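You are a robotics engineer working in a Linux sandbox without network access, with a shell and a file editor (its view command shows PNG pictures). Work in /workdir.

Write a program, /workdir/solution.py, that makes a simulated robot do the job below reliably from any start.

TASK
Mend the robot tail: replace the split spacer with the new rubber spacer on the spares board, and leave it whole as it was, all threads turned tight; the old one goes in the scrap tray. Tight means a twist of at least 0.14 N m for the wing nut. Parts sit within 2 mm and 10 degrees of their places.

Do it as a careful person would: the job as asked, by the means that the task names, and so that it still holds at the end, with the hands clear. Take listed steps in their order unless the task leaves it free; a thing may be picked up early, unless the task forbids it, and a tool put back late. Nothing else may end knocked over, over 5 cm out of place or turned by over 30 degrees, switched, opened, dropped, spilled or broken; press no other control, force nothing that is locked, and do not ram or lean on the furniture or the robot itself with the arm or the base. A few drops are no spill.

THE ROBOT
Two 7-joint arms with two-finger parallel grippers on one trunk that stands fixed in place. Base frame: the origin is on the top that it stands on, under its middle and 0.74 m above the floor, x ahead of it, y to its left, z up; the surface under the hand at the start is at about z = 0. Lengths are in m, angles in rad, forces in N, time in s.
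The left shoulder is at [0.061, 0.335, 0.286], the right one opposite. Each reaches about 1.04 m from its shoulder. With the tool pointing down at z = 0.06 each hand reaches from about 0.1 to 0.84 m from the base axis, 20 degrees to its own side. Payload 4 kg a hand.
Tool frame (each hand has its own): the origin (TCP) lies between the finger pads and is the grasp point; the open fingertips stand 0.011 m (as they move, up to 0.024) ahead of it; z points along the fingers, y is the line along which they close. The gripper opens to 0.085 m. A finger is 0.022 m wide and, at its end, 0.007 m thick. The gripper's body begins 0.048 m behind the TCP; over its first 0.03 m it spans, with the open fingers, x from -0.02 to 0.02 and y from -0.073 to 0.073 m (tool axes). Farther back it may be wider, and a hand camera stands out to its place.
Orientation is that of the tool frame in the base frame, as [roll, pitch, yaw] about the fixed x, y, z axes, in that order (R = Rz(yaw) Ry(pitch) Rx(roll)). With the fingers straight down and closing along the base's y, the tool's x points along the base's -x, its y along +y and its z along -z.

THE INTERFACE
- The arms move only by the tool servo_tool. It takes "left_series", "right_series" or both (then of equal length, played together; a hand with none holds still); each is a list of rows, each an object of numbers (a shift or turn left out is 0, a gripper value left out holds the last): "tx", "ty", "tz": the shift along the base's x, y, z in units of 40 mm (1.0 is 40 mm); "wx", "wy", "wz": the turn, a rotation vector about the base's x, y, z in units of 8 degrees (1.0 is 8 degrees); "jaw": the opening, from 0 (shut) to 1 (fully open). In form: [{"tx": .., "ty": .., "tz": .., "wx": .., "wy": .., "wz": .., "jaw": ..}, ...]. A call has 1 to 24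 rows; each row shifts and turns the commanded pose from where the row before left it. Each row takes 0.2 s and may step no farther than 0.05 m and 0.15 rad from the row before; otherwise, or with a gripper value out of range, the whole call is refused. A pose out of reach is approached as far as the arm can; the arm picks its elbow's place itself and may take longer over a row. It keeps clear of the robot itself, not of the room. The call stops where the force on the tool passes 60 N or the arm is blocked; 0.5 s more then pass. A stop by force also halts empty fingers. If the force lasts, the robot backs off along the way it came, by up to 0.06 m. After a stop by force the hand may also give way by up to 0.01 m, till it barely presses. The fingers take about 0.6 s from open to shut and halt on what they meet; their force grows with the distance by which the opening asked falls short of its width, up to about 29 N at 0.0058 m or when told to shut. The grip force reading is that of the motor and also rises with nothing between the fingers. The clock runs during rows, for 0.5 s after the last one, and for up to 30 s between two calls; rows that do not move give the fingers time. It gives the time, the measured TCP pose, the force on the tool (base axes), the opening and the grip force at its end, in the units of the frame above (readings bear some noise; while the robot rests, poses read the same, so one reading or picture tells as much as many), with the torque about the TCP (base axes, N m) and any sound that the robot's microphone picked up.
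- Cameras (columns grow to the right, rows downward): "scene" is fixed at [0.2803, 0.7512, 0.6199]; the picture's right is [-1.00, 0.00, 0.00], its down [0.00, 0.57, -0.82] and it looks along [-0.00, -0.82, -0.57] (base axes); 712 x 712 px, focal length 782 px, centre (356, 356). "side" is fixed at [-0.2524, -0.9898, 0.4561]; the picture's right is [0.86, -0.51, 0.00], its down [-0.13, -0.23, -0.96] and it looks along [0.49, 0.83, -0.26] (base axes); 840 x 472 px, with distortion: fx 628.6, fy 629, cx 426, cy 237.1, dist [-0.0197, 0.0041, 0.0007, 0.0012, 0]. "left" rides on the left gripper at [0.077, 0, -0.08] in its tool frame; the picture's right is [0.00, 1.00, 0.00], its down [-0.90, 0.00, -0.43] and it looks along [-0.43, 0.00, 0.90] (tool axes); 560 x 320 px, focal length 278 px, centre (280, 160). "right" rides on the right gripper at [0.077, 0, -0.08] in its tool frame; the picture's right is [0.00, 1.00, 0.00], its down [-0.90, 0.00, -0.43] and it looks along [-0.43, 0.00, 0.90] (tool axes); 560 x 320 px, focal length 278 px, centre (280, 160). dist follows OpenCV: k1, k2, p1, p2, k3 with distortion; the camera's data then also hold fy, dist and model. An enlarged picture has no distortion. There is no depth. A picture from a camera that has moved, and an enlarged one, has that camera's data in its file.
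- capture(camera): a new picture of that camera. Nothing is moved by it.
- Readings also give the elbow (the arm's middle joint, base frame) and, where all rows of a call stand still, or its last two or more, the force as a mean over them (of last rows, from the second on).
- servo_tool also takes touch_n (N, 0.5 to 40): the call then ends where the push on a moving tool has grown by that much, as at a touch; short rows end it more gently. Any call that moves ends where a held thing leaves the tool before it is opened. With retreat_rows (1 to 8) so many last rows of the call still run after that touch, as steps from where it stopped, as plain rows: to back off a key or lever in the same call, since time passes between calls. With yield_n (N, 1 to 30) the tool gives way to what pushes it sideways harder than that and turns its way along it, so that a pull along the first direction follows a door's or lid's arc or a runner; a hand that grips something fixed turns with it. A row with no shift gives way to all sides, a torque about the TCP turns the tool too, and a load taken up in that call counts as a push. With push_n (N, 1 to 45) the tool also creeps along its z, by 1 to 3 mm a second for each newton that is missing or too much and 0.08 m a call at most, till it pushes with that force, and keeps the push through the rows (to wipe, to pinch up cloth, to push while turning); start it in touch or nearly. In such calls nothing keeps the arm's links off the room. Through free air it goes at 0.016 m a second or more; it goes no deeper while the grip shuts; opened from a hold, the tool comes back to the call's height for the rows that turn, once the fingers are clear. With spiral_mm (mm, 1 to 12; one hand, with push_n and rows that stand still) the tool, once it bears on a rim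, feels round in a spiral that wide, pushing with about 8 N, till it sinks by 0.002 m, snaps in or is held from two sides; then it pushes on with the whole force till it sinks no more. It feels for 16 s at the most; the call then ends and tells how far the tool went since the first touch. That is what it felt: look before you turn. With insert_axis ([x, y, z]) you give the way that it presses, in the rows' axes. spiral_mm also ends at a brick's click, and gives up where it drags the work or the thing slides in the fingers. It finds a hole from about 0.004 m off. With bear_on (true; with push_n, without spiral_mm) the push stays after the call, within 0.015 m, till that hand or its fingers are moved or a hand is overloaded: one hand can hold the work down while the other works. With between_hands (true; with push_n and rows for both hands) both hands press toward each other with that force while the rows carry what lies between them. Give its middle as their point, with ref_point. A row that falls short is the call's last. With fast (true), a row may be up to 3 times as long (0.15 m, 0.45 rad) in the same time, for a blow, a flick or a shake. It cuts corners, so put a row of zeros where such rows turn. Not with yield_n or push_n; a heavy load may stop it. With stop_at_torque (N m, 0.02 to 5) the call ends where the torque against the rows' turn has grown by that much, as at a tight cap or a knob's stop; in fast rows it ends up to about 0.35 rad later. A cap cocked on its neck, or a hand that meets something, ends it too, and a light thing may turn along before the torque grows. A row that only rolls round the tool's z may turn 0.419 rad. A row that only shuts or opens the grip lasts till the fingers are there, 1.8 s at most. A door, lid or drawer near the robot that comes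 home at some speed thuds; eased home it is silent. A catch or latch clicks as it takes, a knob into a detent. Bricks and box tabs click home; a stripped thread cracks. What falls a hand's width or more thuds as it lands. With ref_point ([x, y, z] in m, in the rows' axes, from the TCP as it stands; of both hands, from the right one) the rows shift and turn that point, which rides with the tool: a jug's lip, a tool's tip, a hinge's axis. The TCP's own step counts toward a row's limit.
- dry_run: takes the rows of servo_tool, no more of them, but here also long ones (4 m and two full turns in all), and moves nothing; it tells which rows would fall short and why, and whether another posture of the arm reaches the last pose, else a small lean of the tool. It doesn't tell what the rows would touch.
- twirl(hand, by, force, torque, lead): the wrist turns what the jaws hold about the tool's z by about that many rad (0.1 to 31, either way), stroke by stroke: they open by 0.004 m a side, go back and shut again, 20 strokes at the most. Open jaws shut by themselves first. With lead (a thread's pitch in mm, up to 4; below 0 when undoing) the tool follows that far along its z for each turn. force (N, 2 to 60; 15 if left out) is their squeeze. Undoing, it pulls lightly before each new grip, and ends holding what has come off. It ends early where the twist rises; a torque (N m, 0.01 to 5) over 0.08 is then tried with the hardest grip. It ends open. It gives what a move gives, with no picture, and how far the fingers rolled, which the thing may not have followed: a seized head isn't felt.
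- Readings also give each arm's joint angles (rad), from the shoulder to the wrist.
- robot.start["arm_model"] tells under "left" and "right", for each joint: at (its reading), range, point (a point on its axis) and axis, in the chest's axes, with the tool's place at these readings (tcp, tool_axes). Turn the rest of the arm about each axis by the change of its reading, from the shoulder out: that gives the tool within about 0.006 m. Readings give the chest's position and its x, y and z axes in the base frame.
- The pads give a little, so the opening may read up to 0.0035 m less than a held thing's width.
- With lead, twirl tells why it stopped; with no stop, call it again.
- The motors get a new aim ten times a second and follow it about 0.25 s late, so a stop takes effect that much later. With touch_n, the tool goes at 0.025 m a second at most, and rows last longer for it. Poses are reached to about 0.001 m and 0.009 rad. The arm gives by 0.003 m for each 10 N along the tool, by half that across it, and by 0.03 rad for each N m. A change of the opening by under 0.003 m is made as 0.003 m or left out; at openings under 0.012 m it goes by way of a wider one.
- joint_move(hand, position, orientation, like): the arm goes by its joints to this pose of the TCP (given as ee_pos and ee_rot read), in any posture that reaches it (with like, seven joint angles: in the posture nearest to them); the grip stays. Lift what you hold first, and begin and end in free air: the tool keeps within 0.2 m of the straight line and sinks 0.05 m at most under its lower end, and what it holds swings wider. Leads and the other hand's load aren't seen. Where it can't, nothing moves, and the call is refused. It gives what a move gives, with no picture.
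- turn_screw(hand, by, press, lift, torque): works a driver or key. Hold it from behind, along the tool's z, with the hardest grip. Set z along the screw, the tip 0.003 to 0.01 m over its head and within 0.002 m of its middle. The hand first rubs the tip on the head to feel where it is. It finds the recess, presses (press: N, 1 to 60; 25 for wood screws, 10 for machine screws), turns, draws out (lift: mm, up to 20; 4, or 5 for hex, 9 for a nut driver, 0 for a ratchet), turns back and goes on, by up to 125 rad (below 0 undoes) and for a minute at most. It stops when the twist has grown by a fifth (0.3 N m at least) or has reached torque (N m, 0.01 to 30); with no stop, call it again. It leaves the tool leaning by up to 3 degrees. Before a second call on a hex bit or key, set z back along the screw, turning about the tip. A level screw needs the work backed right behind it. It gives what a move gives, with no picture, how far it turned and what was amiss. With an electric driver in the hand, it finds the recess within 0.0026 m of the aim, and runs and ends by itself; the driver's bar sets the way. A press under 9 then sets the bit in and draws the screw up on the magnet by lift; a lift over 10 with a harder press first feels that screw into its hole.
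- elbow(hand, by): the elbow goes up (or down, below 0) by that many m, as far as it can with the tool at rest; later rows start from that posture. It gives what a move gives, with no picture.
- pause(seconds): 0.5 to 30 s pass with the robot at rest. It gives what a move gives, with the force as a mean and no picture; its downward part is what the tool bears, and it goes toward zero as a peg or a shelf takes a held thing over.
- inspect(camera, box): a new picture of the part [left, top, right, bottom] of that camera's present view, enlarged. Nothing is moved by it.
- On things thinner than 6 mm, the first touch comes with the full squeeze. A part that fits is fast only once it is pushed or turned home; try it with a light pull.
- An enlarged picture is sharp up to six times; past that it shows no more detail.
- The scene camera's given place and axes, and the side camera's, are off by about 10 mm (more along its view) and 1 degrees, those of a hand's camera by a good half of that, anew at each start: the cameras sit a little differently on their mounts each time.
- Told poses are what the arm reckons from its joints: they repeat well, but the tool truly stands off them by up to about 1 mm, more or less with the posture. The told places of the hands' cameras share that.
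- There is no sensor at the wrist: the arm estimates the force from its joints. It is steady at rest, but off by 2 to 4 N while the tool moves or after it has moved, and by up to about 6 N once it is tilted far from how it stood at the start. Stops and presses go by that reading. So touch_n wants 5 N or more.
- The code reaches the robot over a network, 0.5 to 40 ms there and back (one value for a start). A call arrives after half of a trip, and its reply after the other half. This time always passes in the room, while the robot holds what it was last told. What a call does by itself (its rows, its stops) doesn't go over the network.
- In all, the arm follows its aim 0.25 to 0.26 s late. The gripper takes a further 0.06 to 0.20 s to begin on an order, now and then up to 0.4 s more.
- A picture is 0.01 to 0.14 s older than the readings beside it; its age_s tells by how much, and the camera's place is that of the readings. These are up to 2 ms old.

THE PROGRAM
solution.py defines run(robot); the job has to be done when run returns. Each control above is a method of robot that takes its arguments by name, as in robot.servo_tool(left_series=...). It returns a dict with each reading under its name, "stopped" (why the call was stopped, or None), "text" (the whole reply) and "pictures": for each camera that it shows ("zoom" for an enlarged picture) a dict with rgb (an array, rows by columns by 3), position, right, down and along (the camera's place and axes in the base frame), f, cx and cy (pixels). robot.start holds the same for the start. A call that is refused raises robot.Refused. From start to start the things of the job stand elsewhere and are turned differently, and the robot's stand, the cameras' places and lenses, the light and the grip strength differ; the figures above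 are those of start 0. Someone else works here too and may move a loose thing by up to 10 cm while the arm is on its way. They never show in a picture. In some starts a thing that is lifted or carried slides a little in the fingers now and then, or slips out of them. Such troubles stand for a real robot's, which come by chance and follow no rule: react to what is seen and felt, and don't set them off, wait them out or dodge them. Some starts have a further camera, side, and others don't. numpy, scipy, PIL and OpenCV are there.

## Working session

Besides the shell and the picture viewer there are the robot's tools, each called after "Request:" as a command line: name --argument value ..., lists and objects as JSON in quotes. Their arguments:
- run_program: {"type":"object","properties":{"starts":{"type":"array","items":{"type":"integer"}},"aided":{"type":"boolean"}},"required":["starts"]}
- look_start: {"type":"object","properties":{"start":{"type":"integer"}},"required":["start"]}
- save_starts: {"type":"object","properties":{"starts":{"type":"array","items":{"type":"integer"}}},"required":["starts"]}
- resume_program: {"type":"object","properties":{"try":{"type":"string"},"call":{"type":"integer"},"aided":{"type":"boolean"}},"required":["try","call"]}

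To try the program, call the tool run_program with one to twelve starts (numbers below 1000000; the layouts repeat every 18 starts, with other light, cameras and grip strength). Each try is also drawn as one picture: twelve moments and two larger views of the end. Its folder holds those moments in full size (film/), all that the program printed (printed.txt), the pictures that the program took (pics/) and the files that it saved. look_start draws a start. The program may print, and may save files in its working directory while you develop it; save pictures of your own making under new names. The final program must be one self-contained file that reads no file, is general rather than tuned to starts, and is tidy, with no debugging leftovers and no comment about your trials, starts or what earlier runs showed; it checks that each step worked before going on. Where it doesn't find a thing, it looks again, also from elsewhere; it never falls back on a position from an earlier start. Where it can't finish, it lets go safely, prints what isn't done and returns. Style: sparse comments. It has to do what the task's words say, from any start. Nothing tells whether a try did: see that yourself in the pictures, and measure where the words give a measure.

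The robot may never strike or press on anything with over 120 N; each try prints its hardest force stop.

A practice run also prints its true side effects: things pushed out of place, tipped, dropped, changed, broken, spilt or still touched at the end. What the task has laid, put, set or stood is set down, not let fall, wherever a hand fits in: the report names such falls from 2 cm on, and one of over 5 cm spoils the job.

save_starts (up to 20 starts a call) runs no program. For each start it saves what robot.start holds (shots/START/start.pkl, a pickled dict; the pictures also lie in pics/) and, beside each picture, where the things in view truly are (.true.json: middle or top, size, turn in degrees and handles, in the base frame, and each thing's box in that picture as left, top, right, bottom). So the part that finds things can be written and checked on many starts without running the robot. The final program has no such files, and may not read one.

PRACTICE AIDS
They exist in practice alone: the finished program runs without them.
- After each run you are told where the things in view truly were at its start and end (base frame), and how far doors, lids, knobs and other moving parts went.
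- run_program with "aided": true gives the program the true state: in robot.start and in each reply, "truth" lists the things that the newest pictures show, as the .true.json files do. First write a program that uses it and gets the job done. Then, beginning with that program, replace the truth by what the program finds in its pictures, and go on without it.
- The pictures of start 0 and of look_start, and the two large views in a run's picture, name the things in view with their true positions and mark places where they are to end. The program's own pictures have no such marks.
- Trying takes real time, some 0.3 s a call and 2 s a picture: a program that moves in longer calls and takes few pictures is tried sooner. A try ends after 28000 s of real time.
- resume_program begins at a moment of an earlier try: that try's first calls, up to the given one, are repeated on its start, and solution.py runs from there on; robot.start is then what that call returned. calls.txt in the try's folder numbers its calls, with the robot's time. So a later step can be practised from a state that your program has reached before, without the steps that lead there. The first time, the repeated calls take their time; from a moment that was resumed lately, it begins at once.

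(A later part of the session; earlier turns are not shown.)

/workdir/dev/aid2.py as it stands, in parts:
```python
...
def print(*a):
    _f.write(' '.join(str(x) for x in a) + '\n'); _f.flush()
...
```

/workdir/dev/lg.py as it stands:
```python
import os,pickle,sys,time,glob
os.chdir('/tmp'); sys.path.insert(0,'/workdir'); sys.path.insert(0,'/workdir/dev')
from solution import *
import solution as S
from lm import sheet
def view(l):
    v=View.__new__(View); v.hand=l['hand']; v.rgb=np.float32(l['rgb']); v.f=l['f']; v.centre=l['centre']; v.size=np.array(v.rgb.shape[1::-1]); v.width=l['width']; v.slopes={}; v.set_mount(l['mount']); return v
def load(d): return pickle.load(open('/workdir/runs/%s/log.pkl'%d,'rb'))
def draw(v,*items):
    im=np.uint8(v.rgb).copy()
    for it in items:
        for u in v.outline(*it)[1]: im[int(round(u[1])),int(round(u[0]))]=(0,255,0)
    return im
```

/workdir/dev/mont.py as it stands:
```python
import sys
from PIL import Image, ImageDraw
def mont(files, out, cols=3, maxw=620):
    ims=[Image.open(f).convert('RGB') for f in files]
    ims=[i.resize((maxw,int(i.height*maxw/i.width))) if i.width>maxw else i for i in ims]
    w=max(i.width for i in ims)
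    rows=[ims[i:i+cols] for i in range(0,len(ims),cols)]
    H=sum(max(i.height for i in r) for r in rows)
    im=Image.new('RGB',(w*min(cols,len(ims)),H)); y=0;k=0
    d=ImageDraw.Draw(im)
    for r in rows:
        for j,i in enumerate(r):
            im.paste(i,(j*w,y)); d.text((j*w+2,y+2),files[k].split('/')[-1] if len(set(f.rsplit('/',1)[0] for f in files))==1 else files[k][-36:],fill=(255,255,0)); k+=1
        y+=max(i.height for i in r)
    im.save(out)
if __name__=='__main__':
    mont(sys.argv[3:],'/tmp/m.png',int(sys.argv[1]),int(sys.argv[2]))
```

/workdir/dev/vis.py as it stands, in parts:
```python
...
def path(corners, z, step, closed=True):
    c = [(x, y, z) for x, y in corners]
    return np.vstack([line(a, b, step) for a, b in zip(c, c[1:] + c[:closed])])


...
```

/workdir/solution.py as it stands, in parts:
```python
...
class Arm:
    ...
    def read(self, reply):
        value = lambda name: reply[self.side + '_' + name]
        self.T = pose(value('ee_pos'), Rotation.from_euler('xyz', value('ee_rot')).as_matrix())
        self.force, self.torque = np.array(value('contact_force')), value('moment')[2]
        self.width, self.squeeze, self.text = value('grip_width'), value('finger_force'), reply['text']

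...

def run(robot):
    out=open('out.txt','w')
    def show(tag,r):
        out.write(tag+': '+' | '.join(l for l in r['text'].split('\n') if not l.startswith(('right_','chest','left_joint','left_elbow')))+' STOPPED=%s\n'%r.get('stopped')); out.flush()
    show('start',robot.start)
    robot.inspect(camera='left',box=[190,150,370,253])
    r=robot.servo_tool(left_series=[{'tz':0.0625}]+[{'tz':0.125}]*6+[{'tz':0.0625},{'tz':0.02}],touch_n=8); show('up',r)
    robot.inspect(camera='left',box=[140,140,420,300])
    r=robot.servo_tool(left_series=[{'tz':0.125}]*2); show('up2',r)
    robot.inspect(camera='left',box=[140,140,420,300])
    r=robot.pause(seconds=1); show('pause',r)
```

Request:
resume_program --try "028_start6017" --call 159

```text
start 6017: the program ran to its end; ended at 279 s after 6 calls; force stops 0; side effects: tail nut is still touched; picture: runs/029_start6017/film.png
truly, at the start (base frame, m): tail stand middle [0.27, -0.021, 0.088], turned -114.0 degrees; tail segment middle [0.267, -0.027, 0.036], turned -114.0 degrees; tail segment middle [0.267, -0.027, 0.062], turned -114.0 degrees; rubber spacer middle [0.27, -0.021, 0.075], turned -114.0 degrees; tail segment middle [0.267, -0.027, 0.088], turned -114.0 degrees; rubber spacer middle [0.337, 0.286, 0.013], turned 116.0 degrees; tail segment middle [0.267, -0.027, 0.113], turned -114.0 degrees; rubber spacer middle [0.27, -0.021, 0.126], turned -114.0 degrees; tail segment middle [0.268, -0.027, 0.139], turned -114.0 degrees; wing nut middle [0.27, -0.021, 0.157], turned -114.0 degrees; tail tip middle [0.27, -0.021, 0.184], turned -114.0 degrees; split spacer middle [0.27, -0.021, 0.101], turned -114.0 degrees; scrap tray top [0.27, -0.215, 0.004], turned -97.0 degrees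; tail leaflet middle [0.494, -0.015, 0.133], turned -87.0 degrees; spares board middle [0.296, 0.276, 0.004], turned -73.0 degrees; scrap tray middle [0.27, -0.215, 0.015], turned -97.0 degrees
truly, at the end (base frame, m): tail stand middle [0.27, -0.021, 0.088], turned -114.0 degrees; tail segment middle [0.267, -0.026, 0.036], turned -114.0 degrees; tail segment middle [0.267, -0.026, 0.062], turned -114.0 degrees; rubber spacer middle [0.27, -0.021, 0.075], turned -114.0 degrees; tail segment middle [0.267, -0.026, 0.088], turned -114.0 degrees; rubber spacer middle [0.337, 0.286, 0.013], turned 116.0 degrees; tail segment middle [0.267, -0.026, 0.113], turned -114.0 degrees; rubber spacer middle [0.27, -0.021, 0.126], turned -114.0 degrees; tail segment middle [0.267, -0.027, 0.139], turned -114.0 degrees; wing nut middle [0.27, -0.021, 0.201], turned -5.0 degrees; tail tip middle [0.144, 0.027, 0.017], turned -122.0 degrees; split spacer middle [0.27, -0.021, 0.101], turned -114.0 degrees; scrap tray top [0.27, -0.215, 0.004], turned -97.0 degrees; tail leaflet middle [0.494, -0.015, 0.133], turned -87.0 degrees; scrap tray middle [0.27, -0.215, 0.015], turned -97.0 degrees; spares board middle [0.296, 0.276, 0.004], turned -73.0 degrees
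```

```bash
cd /workdir; ls runs/029_start6017 runs/029_start6017/pics; cut -c1-700 runs/029_start6017/out.txt; sed -n 155,168p runs/028_start6017/calls.txt; tail -8 runs/029_start6017/calls.txt
```

```text
runs/029_start6017:
calls.txt
film
film.png
out.txt
pics
printed.txt
solution.py

runs/029_start6017/pics:
194_zoom.json
194_zoom.png
196_zoom.json
196_zoom.png
199_zoom.json
199_zoom.png
start: time_s: 274.2 | left_ee_pos: [0.2698, -0.0201, 0.181] | left_ee_rot: [3.138, 0.007, -1.647] | left_contact_force: [2.1, -1.5, 0.0] | left_mean force: [1.71, -1.46, 0.09] | left_moment: [0.31, 0.26, 0.25] | left_grip_width: 0.0341 | left_finger_force: 25.2 | left joints allow a turn about the tool's z of: [3.665, -4.538] STOPPED=None
up: time_s: 276.6 | left_ee_pos: [0.2696, -0.0205, 0.2164] | left_ee_rot: [3.138, 0.007, -1.647] | left_contact_force: [1.1, -1.1, -2.4] | left_moment: [0.15, 0.28, 0.08] | left_grip_width: 0.0341 | left_finger_force: 24.9 | left joints allow a turn about the tool's z of: [3.665, -3.665] STOPPED=None
up2: time_s: 277.6 | left_ee_pos: [0.2697, -0.0204, 0.2263] | left_ee_rot: [3.138, 0.007, -1.647] | left_contact_force: [1.1, -0.9, -1.6] | left_moment: [0.03, 0.24, 0.04] | left_grip_width: 0.0341 | left_finger_force: 25.3 | left joints allow a turn about the tool's z of: [3.665, -3.665] STOPPED=None
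pause: time_s: 279.1 | left_ee_pos: [0.2696, -0.0204, 0.2262] | left_ee_rot: [3.138, 0.007, -1.647] | left_contact_force: [1.1, -1.0, -1.6] | left_mean force: [1.06, -0.95, -1.59] | left_moment: [0.04, 0.26, 0.03] | left_grip_width: 0.0341 | left_finger_force: 24.4 STOPPED=None
155 269.4 s servo_tool
156 270.3 s servo_tool
157 271.3 s servo_tool
158 272.6 s servo_tool
159 274.2 s servo_tool
160 276.0 s servo_tool
161 277.2 s servo_tool
162 278.8 s servo_tool
163 279.7 s servo_tool
164 279.8 s dry_run
165 280.8 s servo_tool
166 282.7 s servo_tool
167 284.0 s servo_tool
168 284.1 s capture
158 272.6 s servo_tool
159 274.2 s servo_tool
160 274.2 s inspect
161 276.6 s servo_tool
162 276.6 s inspect
163 277.6 s servo_tool
164 277.6 s inspect
165 279.1 s pause
```

```bash
cd /workdir; python3 - <<'E'
src=open('dev/final_028.py').read()
src=src[:src.index('def run(robot):')]
src+='''
def run(robot):
    out=open('out.txt','w')
    def show(tag,r):
        out.write(tag+': '+' | '.join(l for l in r['text'].split('\\n') if not l.startswith(('right_','chest','left_joint','left_elbow')))+' STOPPED=%s\\n'%r.get('stopped')); out.flush()
    show('start',robot.start)
    robot.inspect(camera='left',box=[140,140,420,300])
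    r=robot.servo_tool(left_series=[{'tz':0.0625}]+[{'tz':0.125}]*2,touch_n=8); show('up',r)
    robot.inspect(camera='left',box=[140,140,420,300])
    r=robot.servo_tool(left_series=[{'tz':0.125}]*2); show('up2',r)
    robot.inspect(camera='left',box=[140,140,420,300])
    r=robot.pause(seconds=1); show('pause',r)
'''
open('solution.py','w').write(src)
E
```

```text
(no output)
```

Request:
resume_program --try "028_start6017" --call 160

```text
start 6017: the program ran to its end; ended at 280 s after 6 calls; force stops 0; side effects: tail nut is still touched; picture: runs/030_start6017/film.png
truly, at the start (base frame, m): tail stand middle [0.27, -0.021, 0.088], turned -114.0 degrees; tail segment middle [0.267, -0.027, 0.036], turned -114.0 degrees; tail segment middle [0.267, -0.027, 0.062], turned -114.0 degrees; rubber spacer middle [0.27, -0.021, 0.075], turned -114.0 degrees; tail segment middle [0.267, -0.027, 0.088], turned -114.0 degrees; rubber spacer middle [0.337, 0.286, 0.013], turned 116.0 degrees; tail segment middle [0.267, -0.027, 0.113], turned -114.0 degrees; rubber spacer middle [0.27, -0.021, 0.126], turned -114.0 degrees; tail segment middle [0.268, -0.027, 0.139], turned -114.0 degrees; wing nut middle [0.27, -0.021, 0.157], turned -114.0 degrees; tail tip middle [0.27, -0.021, 0.184], turned -114.0 degrees; split spacer middle [0.27, -0.021, 0.101], turned -114.0 degrees; scrap tray top [0.27, -0.215, 0.004], turned -97.0 degrees; tail leaflet middle [0.494, -0.015, 0.133], turned -87.0 degrees; spares board middle [0.296, 0.276, 0.004], turned -73.0 degrees; scrap tray middle [0.27, -0.215, 0.015], turned -97.0 degrees
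truly, at the end (base frame, m): tail stand middle [0.27, -0.021, 0.088], turned -114.0 degrees; tail segment middle [0.267, -0.026, 0.036], turned -114.0 degrees; tail segment middle [0.267, -0.026, 0.062], turned -114.0 degrees; rubber spacer middle [0.27, -0.02, 0.075], turned -114.0 degrees; tail segment middle [0.267, -0.026, 0.088], turned -114.0 degrees; rubber spacer middle [0.337, 0.286, 0.013], turned 116.0 degrees; tail segment middle [0.267, -0.026, 0.113], turned -114.0 degrees; rubber spacer middle [0.27, -0.02, 0.126], turned -114.0 degrees; tail segment middle [0.267, -0.027, 0.139], turned -114.0 degrees; wing nut middle [0.269, -0.021, 0.219], turned -6.0 degrees; tail tip middle [0.144, 0.027, 0.017], turned -122.0 degrees; split spacer middle [0.27, -0.02, 0.101], turned -114.0 degrees; scrap tray top [0.27, -0.215, 0.004], turned -97.0 degrees; tail leaflet middle [0.494, -0.015, 0.133], turned -87.0 degrees; scrap tray middle [0.27, -0.215, 0.015], turned -97.0 degrees; spares board middle [0.296, 0.276, 0.004], turned -73.0 degrees
```

```bash
cd /workdir; cp dev/final_028.py solution.py; d=$(ls -d runs/*start6017 | tail -1); echo $d; cut -c1-800 $d/out.txt; ls $d/pics
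```

```text
runs/030_start6017
start: time_s: 276.6 | left_ee_pos: [0.2697, -0.0202, 0.2143] | left_ee_rot: [3.138, 0.007, -1.647] | left_contact_force: [1.0, -1.3, -2.5] | left_moment: [0.21, 0.29, 0.07] | left_grip_width: 0.0341 | left_finger_force: 24.8 | left joints allow a turn about the tool's z of: [3.665, -3.665] STOPPED=None
up: time_s: 277.7 | left_ee_pos: [0.2698, -0.0204, 0.2268] | left_ee_rot: [3.138, 0.007, -1.647] | left_contact_force: [1.0, -0.8, -1.4] | left_moment: [0.02, 0.21, -0.03] | left_grip_width: 0.0341 | left_finger_force: 24.3 | left joints allow a turn about the tool's z of: [3.665, -3.665] STOPPED=None
up2: time_s: 278.7 | left_ee_pos: [0.2695, -0.0205, 0.2372] | left_ee_rot: [3.138, 0.007, -1.647] | left_contact_force: [1.4, -0.9, -1.2] | left_moment: [0.23, 0.21, 0.01] | left_grip_width: 0.0341 | left_finger_force: 24.3 | left joints allow a turn about the tool's z of: [3.491, -3.665] STOPPED=None
pause: time_s: 280.3 | left_ee_pos: [0.2696, -0.0206, 0.237] | left_ee_rot: [3.138, 0.007, -1.647] | left_contact_force: [1.5, -1.0, -1.3] | left_mean force: [1.5, -1.02, -1.22] | left_moment: [0.24, 0.19, 0.0] | left_grip_width: 0.0341 | left_finger_force: 24.2 STOPPED=None
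196_zoom.json
196_zoom.png
198_zoom.json
198_zoom.png
200_zoom.json
200_zoom.png
```

```bash
cd /workdir; grep -h -B3 -A6 "STOP" runs/025_start501[14]/out.txt | cut -c1-260; echo; grep -h "STOP" runs/0*/out.txt | sed 's/^ *[0-9]* *//' | sed 's/[0-9.]\+/N/g' | cut -c1-160 | sort | uniq -c | sort -rn | head -20; echo; grep -h "drawn" runs/025*/out.txt | cut -c1-110 | awk '{print $3,$4}' | sort | uniq -c | sort -rn | head -5; cat dev/ed.py
```

```text
  961 === bring tip put_on
  968 fit tip True 0.7829 0.9541 [0.2928,0.0358,-0.0002] [0.1209,-0.1] 150.1 
  975 gripped tip 0.0177 34.5 [0.0,0.0004,-0.0004] [0.8,-0.4,-0.9]
  977    STOP stopped in row 4 (left hand): the held thing left the tool; the commanded pose is now the measured one
  978 MISHAP Mishap('stopped in row 4 (left hand): the held thing left the tool; the commanded pose is now the measured one') 
  989 candidates [[0.2726,0.0454,0.01]]
  992 fit tip True 0.7793 0.96 [0.2848,0.037,0.0089] [-44.597,35.9524] -128.9 
  992    stands out 0.9772 0 1
  997 fit tip True 0.7168 0.943 [0.2847,0.0375,0.0089] [-44.7649,35.7349] -128.6 
 1004 gripped tip 0.018 34.7 [0.0,-0.0,0.0001] [1.6,0.0,-0.3]
--
  327 gripped top spacer 0.032 10.9 [-0.0004,-0.0001,-0.0001] [-0.5,-0.8,-0.5]
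  331 drawn True [-1.4,-1.2,0.1]  0.0], [0.0, 1.0, 0.0], [0.0, 0.0, 1.0]]
  333    >> ['heard: thud, thud']
  333    STOP stopped in row 6 (left hand): the held thing left the tool; the commanded pose is now the measured one
  334 MISHAP Mishap('stopped in row 6 (left hand): the held thing left the tool; the commanded pose is now the measured one') 
  339 candidates [[0.2588,-0.0119,0.01]]
  343 fit top spacer True 0.7411 0.8814 [0.2599,-0.0118,-0.0] [0.7771,0.0272] -0.0002 
  343    stands out 1 0 1
  343 === bring second segment lay_aside
  348 fit second segment True 0.5945 0 [0.3579,-0.0444,0.1056] [-0.0909,-0.0551] -10.61 

     29 STOP stopped in row N (left hand): the held thing left the tool; the commanded pose is now the measured one
      2 upN: time_s: N | left_ee_pos: [N, -N, N] | left_ee_rot: [N, N, -N] | left_contact_force: [N, -N, -N] | left_moment: [N, N, N] | left_grip_width: N | left_finger
      2 pause: time_s: N | left_ee_pos: [N, -N, N] | left_ee_rot: [N, N, -N] | left_contact_force: [N, -N, -N] | left_mean force: [N, -N, -N] | left_moment: [N, N, N] |
      1 up: time_s: N | left_ee_pos: [N, -N, N] | left_ee_rot: [N, N, -N] | left_contact_force: [N, -N, -N] | left_moment: [N, N, N] | left_grip_width: N | left_finger_
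      1 up: time_s: N | left_ee_pos: [N, -N, N] | left_ee_rot: [N, N, -N] | left_contact_force: [N, -N, -N] | left_moment: [N, N, -N] | left_grip_width: N | left_finger
      1 start: time_s: N | left_ee_pos: [N, -N, N] | left_ee_rot: [N, N, -N] | left_contact_force: [N, -N, N] | left_mean force: [N, -N, N] | left_moment: [N, N, N] | l
      1 start: time_s: N | left_ee_pos: [N, -N, N] | left_ee_rot: [N, N, -N] | left_contact_force: [N, -N, -N] | left_moment: [N, N, N] | left_grip_width: N | left_fing
      1 STOP stopped in row N (left hand): the force on the tool passed its limit at N N (the readings are from after the stop); the commanded pose is now the measured 

      1 True [3.4,0.3,-0.7]
      1 True [3.0,0.8,0.5]
      1 True [1.9,-0.7,-1.0]
      1 True [1.8,1.1,-1.0]
      1 True [1.8,-1.3,-1.8]
class Ed:
    def __init__(s,f='/workdir/dev/ctl.py'): s.f=f; s.t=open(f).read()
    def rep(s,a,b,n=1):
        assert s.t.count(a)>=1,('missing',a)
        assert n==0 or s.t.count(a)==n,(a,s.t.count(a))
        s.t=s.t.replace(a,b)
    def cut(s,a,b,new):
        assert s.t.count(a)==1,(a,s.t.count(a))
        i=s.t.index(a); j=s.t.index(b,i+1); s.t=s.t[:i]+new+s.t[j:]
    def save(s): open(s.f,'w').write(s.t)
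```

```bash
cd /workdir; for d in runs/028_start60*; do python3 - $d <<'E'
import sys
L=[l.split() for l in open(sys.argv[1]+'/calls.txt')]
print(sys.argv[1], 'pauses at', [l[1] for l in L if l[3]=='pause'][:14])
E
done; for d in runs/025_start50*; do grep -A1 "gripped wing nut" $d/out.txt | head -2 | cut -c1-110 | tr '\n' ' '; echo; done; grep -h "fit wing nut True" runs/02[4-7]*/out.txt | awk '{print $6}' | sort -n | awk '{a[NR]=$1} END{print NR, a[1],a[int(NR*.01)],a[int(NR*.05)],a[int(NR*.25)],a[int(NR*.5)]}'
```

```text
runs/028_start6012 pauses at []
runs/028_start6013 pauses at ['303.9']
runs/028_start6014 pauses at ['584.3']
runs/028_start6015 pauses at []
runs/028_start6016 pauses at []
runs/028_start6017 pauses at ['298.2', '519.7', '763.4', '952.0', '1009.4', '1032.3', '1053.3', '1074.9', '1098.1', '1125.2', '1148.3', '1171.4']
runs/028_start6018 pauses at []
runs/028_start6019 pauses at []
runs/028_start6020 pauses at []
runs/028_start6021 pauses at []
runs/028_start6022 pauses at ['445.9']
runs/028_start6023 pauses at []
  260 gripped wing nut 0.0341 37.7 [0.0004,-0.0003,0.0] [-0.6,0.0,-0.2]   263 drawn True [-0.4,0.4,-1.0]  0.0], [0.0, 1.0, 0.0], [0.0, 0.0, 1.0]] 
  337 gripped wing nut 0.034 34.7 [-0.0004,-0.0004,-0.0001] [-1.1,0.8,3.2]   339 drawn True [-0.1,-0.9,0.3]  0.0], [0.0, 1.0, 0.0], [0.0, 0.0, 1.0]] 
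  259 gripped wing nut 0.0339 33.6 [-0.0001,0.0001,0.0003] [-0.1,1.0,0.7]   261 drawn True [-0.1,0.8,-1.0]  0.0], [0.0, 1.0, 0.0], [0.0, 0.0, 1.0]] 
  265 gripped wing nut 0.034 24.3 [-0.0,0.0002,0.0001] [-1.2,-0.6,-1.3]   267 drawn True [-1.1,-1.4,-0.6]  0.0], [0.0, 1.0, 0.0], [0.0, 0.0, 1.0]] 
  262 gripped wing nut 0.034 29 [0.0001,0.0006,0.0] [-1.7,0.3,1.6]   264 drawn True [0.1,-0.1,-0.5]  0.0], [0.0, 1.0, 0.0], [0.0, 0.0, 1.0]] 
  282 gripped wing nut 0.034 31.5 [0.0002,-0.0001,0.0002] [1.0,1.0,0.8]   285 drawn True [0.2,1.9,-3.7]  0.0], [0.0, 1.0, 0.0], [0.0, 0.0, 1.0]] 
  266 gripped wing nut 0.034 37.7 [-0.0002,-0.0004,-0.0003] [1.6,-0.7,0.4]   269 drawn True [-0.3,-2.6,-3.3]  0.0], [0.0, 1.0, 0.0], [0.0, 0.0, 1.0]] 
  258 gripped wing nut 0.034 37.5 [-0.0002,-0.0003,0.0001] [1.0,2.8,0.6]   260 drawn True [0.8,0.7,0.1]  0.0], [0.0, 1.0, 0.0], [0.0, 0.0, 1.0]] 
  268 gripped wing nut 0.034 25.8 [-0.0002,-0.0,0.0] [0.0,-1.1,1.9]   270 drawn True [0.1,0.1,-1.0]  0.0], [0.0, 1.0, 0.0], [0.0, 0.0, 1.0]] 
  270 gripped wing nut 0.034 32 [0.0003,-0.0001,-0.0006] [0.8,0.2,1.6]   272 drawn True [1.4,-0.1,1.5]  0.0], [0.0, 1.0, 0.0], [0.0, 0.0, 1.0]] 
  264 gripped wing nut 0.0338 33.1 [0.0005,-0.0004,-0.0004] [-0.7,1.1,1.2]   266 drawn True [0.3,0.3,-2.1]  0.0], [0.0, 1.0, 0.0], [0.0, 0.0, 1.0]] 
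  266 gripped wing nut 0.0339 34.9 [-0.0002,-0.0001,-0.0] [0.5,0.3,0.9]   269 drawn True [1.8,1.1,-1.0]  0.0], [0.0, 1.0, 0.0], [0.0, 0.0, 1.0]] 
1027 0.3 0.3048 0.3619 0.5206 0.5869
```

```bash
cd /workdir; cat runs/028_start6017/pics/854_zoom.json; echo; cat dev/t27.py | head -40; grep -h -B1 "stands out" runs/02[4-7]*/out.txt | grep -A1 "fit wing nut True" | grep -v "^--" | paste - - | awk '{print $6,$8,$12,$13,$14,$15,$16,$17,$18,$19,$20,$21,$22,$23,$24}' | sort -n | cut -c1-170 | head -50
```

```text
{"position": [0.0767, -0.0908, 0.2005], "right": [-0.863, -0.5052, -0.004], "down": [-0.4581, 0.779, 0.4282], "along": [-0.2133, 0.3714, -0.9036], "f": 947.4, "cx": 320.9, "cy": 217.9, "age_s": 0.053}
from lg import *
class R:
    start=pickle.load(open('/workdir/shots/0/start.pkl','rb')); Refused=KeyError
j=Job(R); P={p.name:p for p in j.parts}
S.note=lambda *a: last.append(a); S.sketch=lambda *a: None
names = {'tip': 'tail tip', 'wing nut': 'wing nut', 'split spacer': 'split spacer'}
rows=[]
for d in sorted(glob.glob('/workdir/runs/02[3467]_*')):
    L=pickle.load(open(d+'/log.pkl','rb'))
    j.table=Table([view(l) for l in L if l['tag']=='seek'][:1])
    for i,l in enumerate(L):
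        if l['tag'] not in P: continue
        p=P[l['tag']]; T=l['items'][0]; last=[]
        if p.colour==ORANGE: continue
        c=apply(T,p.shape.middle+(X*0.0065 if p.period==2*PI else 0))
        if c[2]>0.05 or l['hand'][2,3]<0.11: continue
        v=view(l)
        name=names.get(p.name,'tail segment' if p.period else 'rubber spacer')
        ts=[t for t in l['truth'] or [] if t['name']==name and 'centre' in t and (t['centre'][2]<0.05 and norm(np.array(t['centre'][:2])-l['stand'][:2,3])>0.02)]
        err=min([norm(c-t['centre']) for t in ts]+[1])
        oth=[(PLATE,l['stand'])]
        f=matches(v,p.shape,T,2.5,oth); sc=agreement(f,1.2)
        S._S['truth']=None
        if not j.looks_right(v,p,sc,T): continue
        last=[]; ok=j.stands_out(v,p,sc,T)
        vis=len(f[0])/max(1,len(v.outline(p.shape,T)[0]))
        ins=v.colour(apply(T,p.filling)).mean(1)/j.table.light
        if not len(ins): continue
        rows.append((err<0.012,ok,d[-13:],int(l['t']),p.name,sc,vis,len(f[0]),np.median(ins),np.percentile(ins,85),last[0][2] if last else -1,norm(c[:2]-l['stand'][:2,3]),int(np.degrees(np.arccos(T[2,2]*.9999)))))
pickle.dump(rows,open('/tmp/rows.pkl','wb'))
for r in sorted(rows,key=lambda r:(r[0],r[4])):
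    if r[11]<0.085 and (r[0] or r[1] or 0<=r[10]<0.42) or r[0]!=r[1]: print(*['%.2f'%x if isinstance(x,(float,np.floating)) else x for x in r])
print(len(rows))
0.3022 [0.2375,-0.1425,0.0251] [22.2,7.4,-134.1] yaw -112.0 tilt 0 1148 stands out 0.8016 0.7908 0.9691  
0.3031 [0.2162,-0.0962,0.0245] [-1.8,58.6,-134.7] yaw -112.0 tilt 0 1901 stands out 0.9563 0.5674 0.5674  
0.3042 [0.3281,0.2454,0.0149] [114.0,393.8,-139.8] yaw -112.0 tilt 0 850 stands out 0.5595 0.0998 0.418  
0.3111 [0.2045,0.1541,0.0197] [50.2,334.0,8.3] yaw 39.0 tilt 90 510 stands out 0.7897 0.0507 0.4778  
0.3147 [0.1658,-0.0979,0.0075] [-50.2,47.2,-148.0] yaw -112.0 tilt 0 1289 stands out 0.3254 0.5093 0.5124  
0.3153 [0.2227,-0.099,0.0246] [4.6,55.9,-134.8] yaw -112.0 tilt 0 1315 stands out 0.9563 0.5556 0.5616  
0.3303 [0.2148,-0.0959,0.0246] [-3.4,58.9,-134.8] yaw -112.0 tilt 0 1508 stands out 0.9722 0.5728 0.5728  
0.336 [0.3275,0.2433,0.0151] [113.4,391.6,-140.0] yaw -112.0 tilt 0 1048 stands out 0.5198 0.1043 0.4299  
0.3372 [0.3413,0.2438,0.0149] [113.3,394.9,-139.8] yaw -112.0 tilt 0 1636 stands out 0.8095 0.1431 0.4456  
0.3423 [0.3732,0.2059,0.012] [-48.6,48.6,1.5] yaw 129.0 tilt 127 452 stands out 0.7222 0.0762 0.4351  
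0.346 [0.328,0.244,0.0156] [111.9,296.5,7.0] yaw 107.0 tilt 0 349 stands out 0.5119 0.0994 0.4307  
0.3566 [0.0481,0.0108,0.0093] [-165.8,160.8,-146.2] yaw -112.0 tilt 0 811 stands out 0.9048 0.5549 0.5657  
0.3623 [0.3132,0.2859,0.0232] [-126.5,495.3,8.1] yaw -32.0 tilt 0 1447 stands out 0.8214 0.1369 0.4592  
0.3729 [0.0125,0.0292,0.0069] [-201.5,177.7,-147.9] yaw -112.0 tilt 0 1629 stands out 1 0.6265 1  
0.3736 [0.0497,0.0118,0.0207] [-164.2,161.7,-134.8] yaw -112.0 tilt 0 1391 stands out 0.9048 0.5508 0.5557  
0.3795 [0.2838,0.0522,0.0145] [-0.0,-0.7,-0.6] yaw 155.0 tilt 0 640 stands out 0.5238 0.0119 0.9852  
0.3842 [0.2177,-0.0146,0.007] [0.2,-0.5,-0.0] yaw 4.0 tilt 90 472 stands out 0.8492 0 1  
0.3876 [0.4993,-0.1156,0.0072] [213.2,-231.8,-148.0] yaw 44.0 tilt 0 404 stands out 0.9048 0.5739 0.6736  
0.3891 [0.4907,0.1404,0.0074] [276.7,290.7,-148.0] yaw -112.0 tilt 0 1421 stands out 0.9881 0.9381 0.9846  
0.3923 [0.0494,0.0081,0.0224] [-164.5,158.0,-133.3] yaw -112.0 tilt 0 1975 stands out 0.9048 0.5477 0.553  
0.3929 [0.1692,-0.131,0.0248] [-57.1,20.8,-134.5] yaw -112.0 tilt 0 1863 stands out 1 0.5573 0.573  
0.3984 [0.1696,-0.1294,0.0249] [-56.8,22.4,-134.4] yaw -112.0 tilt 0 1684 stands out 1 0.5399 0.5587  
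0.4059 [0.4905,0.1396,0.0074] [276.6,290.0,-148.0] yaw -112.0 tilt 0 856 stands out 0.988 0.9407 0.9884  
0.4115 [0.3846,-0.1224,0.0305] [-100.7,16.4,14.5] yaw 159.0 tilt 90 1068 stands out 0.9365 0.4487 0.6245  
0.414 [0.2419,0.2825,0.0329] [-146.9,63.4,21.3] yaw -93.0 tilt 90 595 stands out 0.627 0.0884 0.4997  
0.423 [0.2148,-0.0942,0.0209] [-3.3,62.3,-133.9] yaw -112.0 tilt 0 944 stands out 0.8095 0.504 0.504  
0.4257 [0.3773,-0.112,0.0209] [-100.7,23.3,12.0] yaw 159.0 tilt 90 932 stands out 0.8889 0.6459 0.825  
0.427 [0.3118,-0.0043,0.0104] [1.2,0.0,0.3] yaw -19.0 tilt 127 1033 stands out 0.8651 0 1  
0.4282 [0.3943,0.0974,0.0102] [-0.0,0.6,0.4] yaw -126.0 tilt 127 556 stands out 0.869 0 1  
0.4326 [0.1932,-0.0228,0.0071] [0.3,0.1,-0.0] yaw -177.0 tilt 90 304 stands out 0.8373 0 1  
0.4354 [0.3843,0.1325,0.007] [-0.9,0.8,-0.0] yaw 137.0 tilt 90 860 stands out 0.8373 0 1  
0.4362 [0.1914,-0.0586,0.0074] [-2.2,-9.0,-1.0] yaw 68.0 tilt 180 523 stands out 0.2857 0.0265 0.8812  
0.4369 [0.3311,-0.0305,0.0112] [-0.1,0.7,0.7] yaw 30.0 tilt 127 1157 stands out 0.8056 0 1  
0.4409 [0.385,0.2111,0.0148] [-126.8,-66.3,9.4] yaw 17.0 tilt 90 331 stands out 0.6984 0.0799 0.3581  
0.443 [0.3509,-0.0629,0.0106] [-1.3,0.2,0.2] yaw -122.0 tilt 127 1028 stands out 0.7937 0 1  
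0.4456 [0.3107,0.0916,0.0076] [0.9,0.7,0.0] yaw -14.0 tilt 90 865 stands out 0.8333 0 1  
0.4461 [0.3425,-0.0336,0.0114] [0.6,0.2,1.0] yaw 20.0 tilt 127 589 stands out 0.8492 0 1  
0.4466 [0.4011,0.1106,0.0077] [0.3,-0.4,-0.0] yaw -76.0 tilt 90 457 stands out 0.9365 0 1  
0.4474 [0.3033,0.2909,0.0172] [-130.0,498.0,8.0] yaw -32.0 tilt 0 1485 stands out 0.5754 0.1381 0.4495  
0.4481 [0.3058,0.1441,0.0112] [-0.5,-0.1,0.8] yaw 42.0 tilt 127 498 stands out 0.7024 0 1  
0.4509 [0.3087,0.0851,-0.0027] [0.9,1.7,-3.6] yaw 128.0 tilt 0 348 stands out 0.6905 0 1  
0.4509 [0.3519,-0.0637,0.0126] [-0.0,-0.5,2.5] yaw -122.0 tilt 127 998 stands out 0.8651 0 1  
0.4542 [0.3515,-0.0631,0.0119] [-0.6,0.1,1.6] yaw -122.0 tilt 127 1014 stands out 0.8492 0 1  
0.4553 [0.3515,-0.0629,0.0103] [-0.7,-0.3,0.4] yaw -122.0 tilt 127 1044 stands out 0.7937 0 1  
0.4574 [0.306,0.1439,0.0106] [-0.2,-0.2,0.2] yaw 42.0 tilt 127 515 stands out 0.7103 0 1  
0.4575 [0.3058,0.24,0.0069] [0.3,0.5,0.2] yaw -141.0 tilt 90 770 stands out 0.7857 0 1  
0.4617 [0.3514,-0.0629,0.0103] [-0.7,-0.4,0.4] yaw -122.0 tilt 127 983 stands out 0.8214 0 1  
0.4634 [0.0017,-0.0149,0.01] [-299.4,-12.1,-15.5] yaw 14.0 tilt 0 329 stands out 1 0.5774 0.9656  
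0.4634 [0.0443,-0.2971,0.0073] [-179.9,-140.8,-148.0] yaw -112.0 tilt 0 762 stands out 0.6746 0.1685 0.8309  
0.4635 [0.3987,0.1178,0.0083] [-0.1,0.1,1.3] yaw -77.0 tilt 90 426 stands out 0.9643 0 1  
```

```bash
cd /workdir; python3 - <<'E'
import glob,os,re
for s,t in ((6013,303.9),(6014,584.3),(6022,445.9)):
    d='runs/028_start%d'%s
    L=[l.split() for l in open(d+'/calls.txt')]
    looks=[l for l in L if l[3] in('inspect','capture')]
    pics=sorted([p for p in glob.glob(d+'/pics/*.png') if '000_' not in p],key=lambda p:int(os.path.basename(p).split('_')[0]))
    print(s,len(looks),len(pics))
    k=[i for i,l in enumerate(looks) if float(l[1])>t][0]
    print(' '.join(pics[k-2:k+4]))
    i=[j for j,l in enumerate(L) if l[3]=='pause'][0]
    print([(l[1],l[3]) for l in L[i-7:i+2]])
E
```

```text
6013 90 90
runs/028_start6013/pics/204_zoom.png runs/028_start6013/pics/217_left.png runs/028_start6013/pics/226_left.png runs/028_start6013/pics/231_zoom.png runs/028_start6013/pics/236_zoom.png runs/028_start6013/pics/249_left.png
[('296.8', 'dry_run'), ('297.7', 'servo_tool'), ('299.8', 'servo_tool'), ('301.1', 'servo_tool'), ('301.1', 'capture'), ('302.1', 'servo_tool'), ('302.4', 'servo_tool'), ('303.9', 'pause'), ('305.1', 'servo_tool')]
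6014 102 102
runs/028_start6014/pics/416_zoom.png runs/028_start6014/pics/422_zoom.png runs/028_start6014/pics/441_left.png runs/028_start6014/pics/446_zoom.png runs/028_start6014/pics/451_zoom.png runs/028_start6014/pics/457_zoom.png
[('574.5', 'servo_tool'), ('577.5', 'servo_tool'), ('578.4', 'servo_tool'), ('579.3', 'servo_tool'), ('580.3', 'servo_tool'), ('581.6', 'servo_tool'), ('582.8', 'servo_tool'), ('584.3', 'pause'), ('585.6', 'servo_tool')]
6022 107 107
runs/028_start6022/pics/313_zoom.png runs/028_start6022/pics/321_zoom.png runs/028_start6022/pics/342_left.png runs/028_start6022/pics/346_zoom.png runs/028_start6022/pics/351_zoom.png runs/028_start6022/pics/362_zoom.png
[('437.7', 'servo_tool'), ('438.6', 'servo_tool'), ('440.3', 'servo_tool'), ('440.4', 'dry_run'), ('440.4', 'dry_run'), ('442.7', 'servo_tool'), ('444.4', 'servo_tool'), ('445.9', 'pause'), ('446.8', 'servo_tool')]
```

```bash
cd /workdir; a=runs/028_start6013/pics; b=runs/028_start6014/pics; c=runs/028_start6022/pics; python3 dev/mont.py 4 1800 $a/217_left.png $a/226_left.png $a/231_zoom.png $a/236_zoom.png $b/422_zoom.png $b/441_left.png $b/446_zoom.png $b/451_zoom.png $c/321_zoom.png $c/342_left.png $c/346_zoom.png $c/351_zoom.png
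```

```text
(no output)
```

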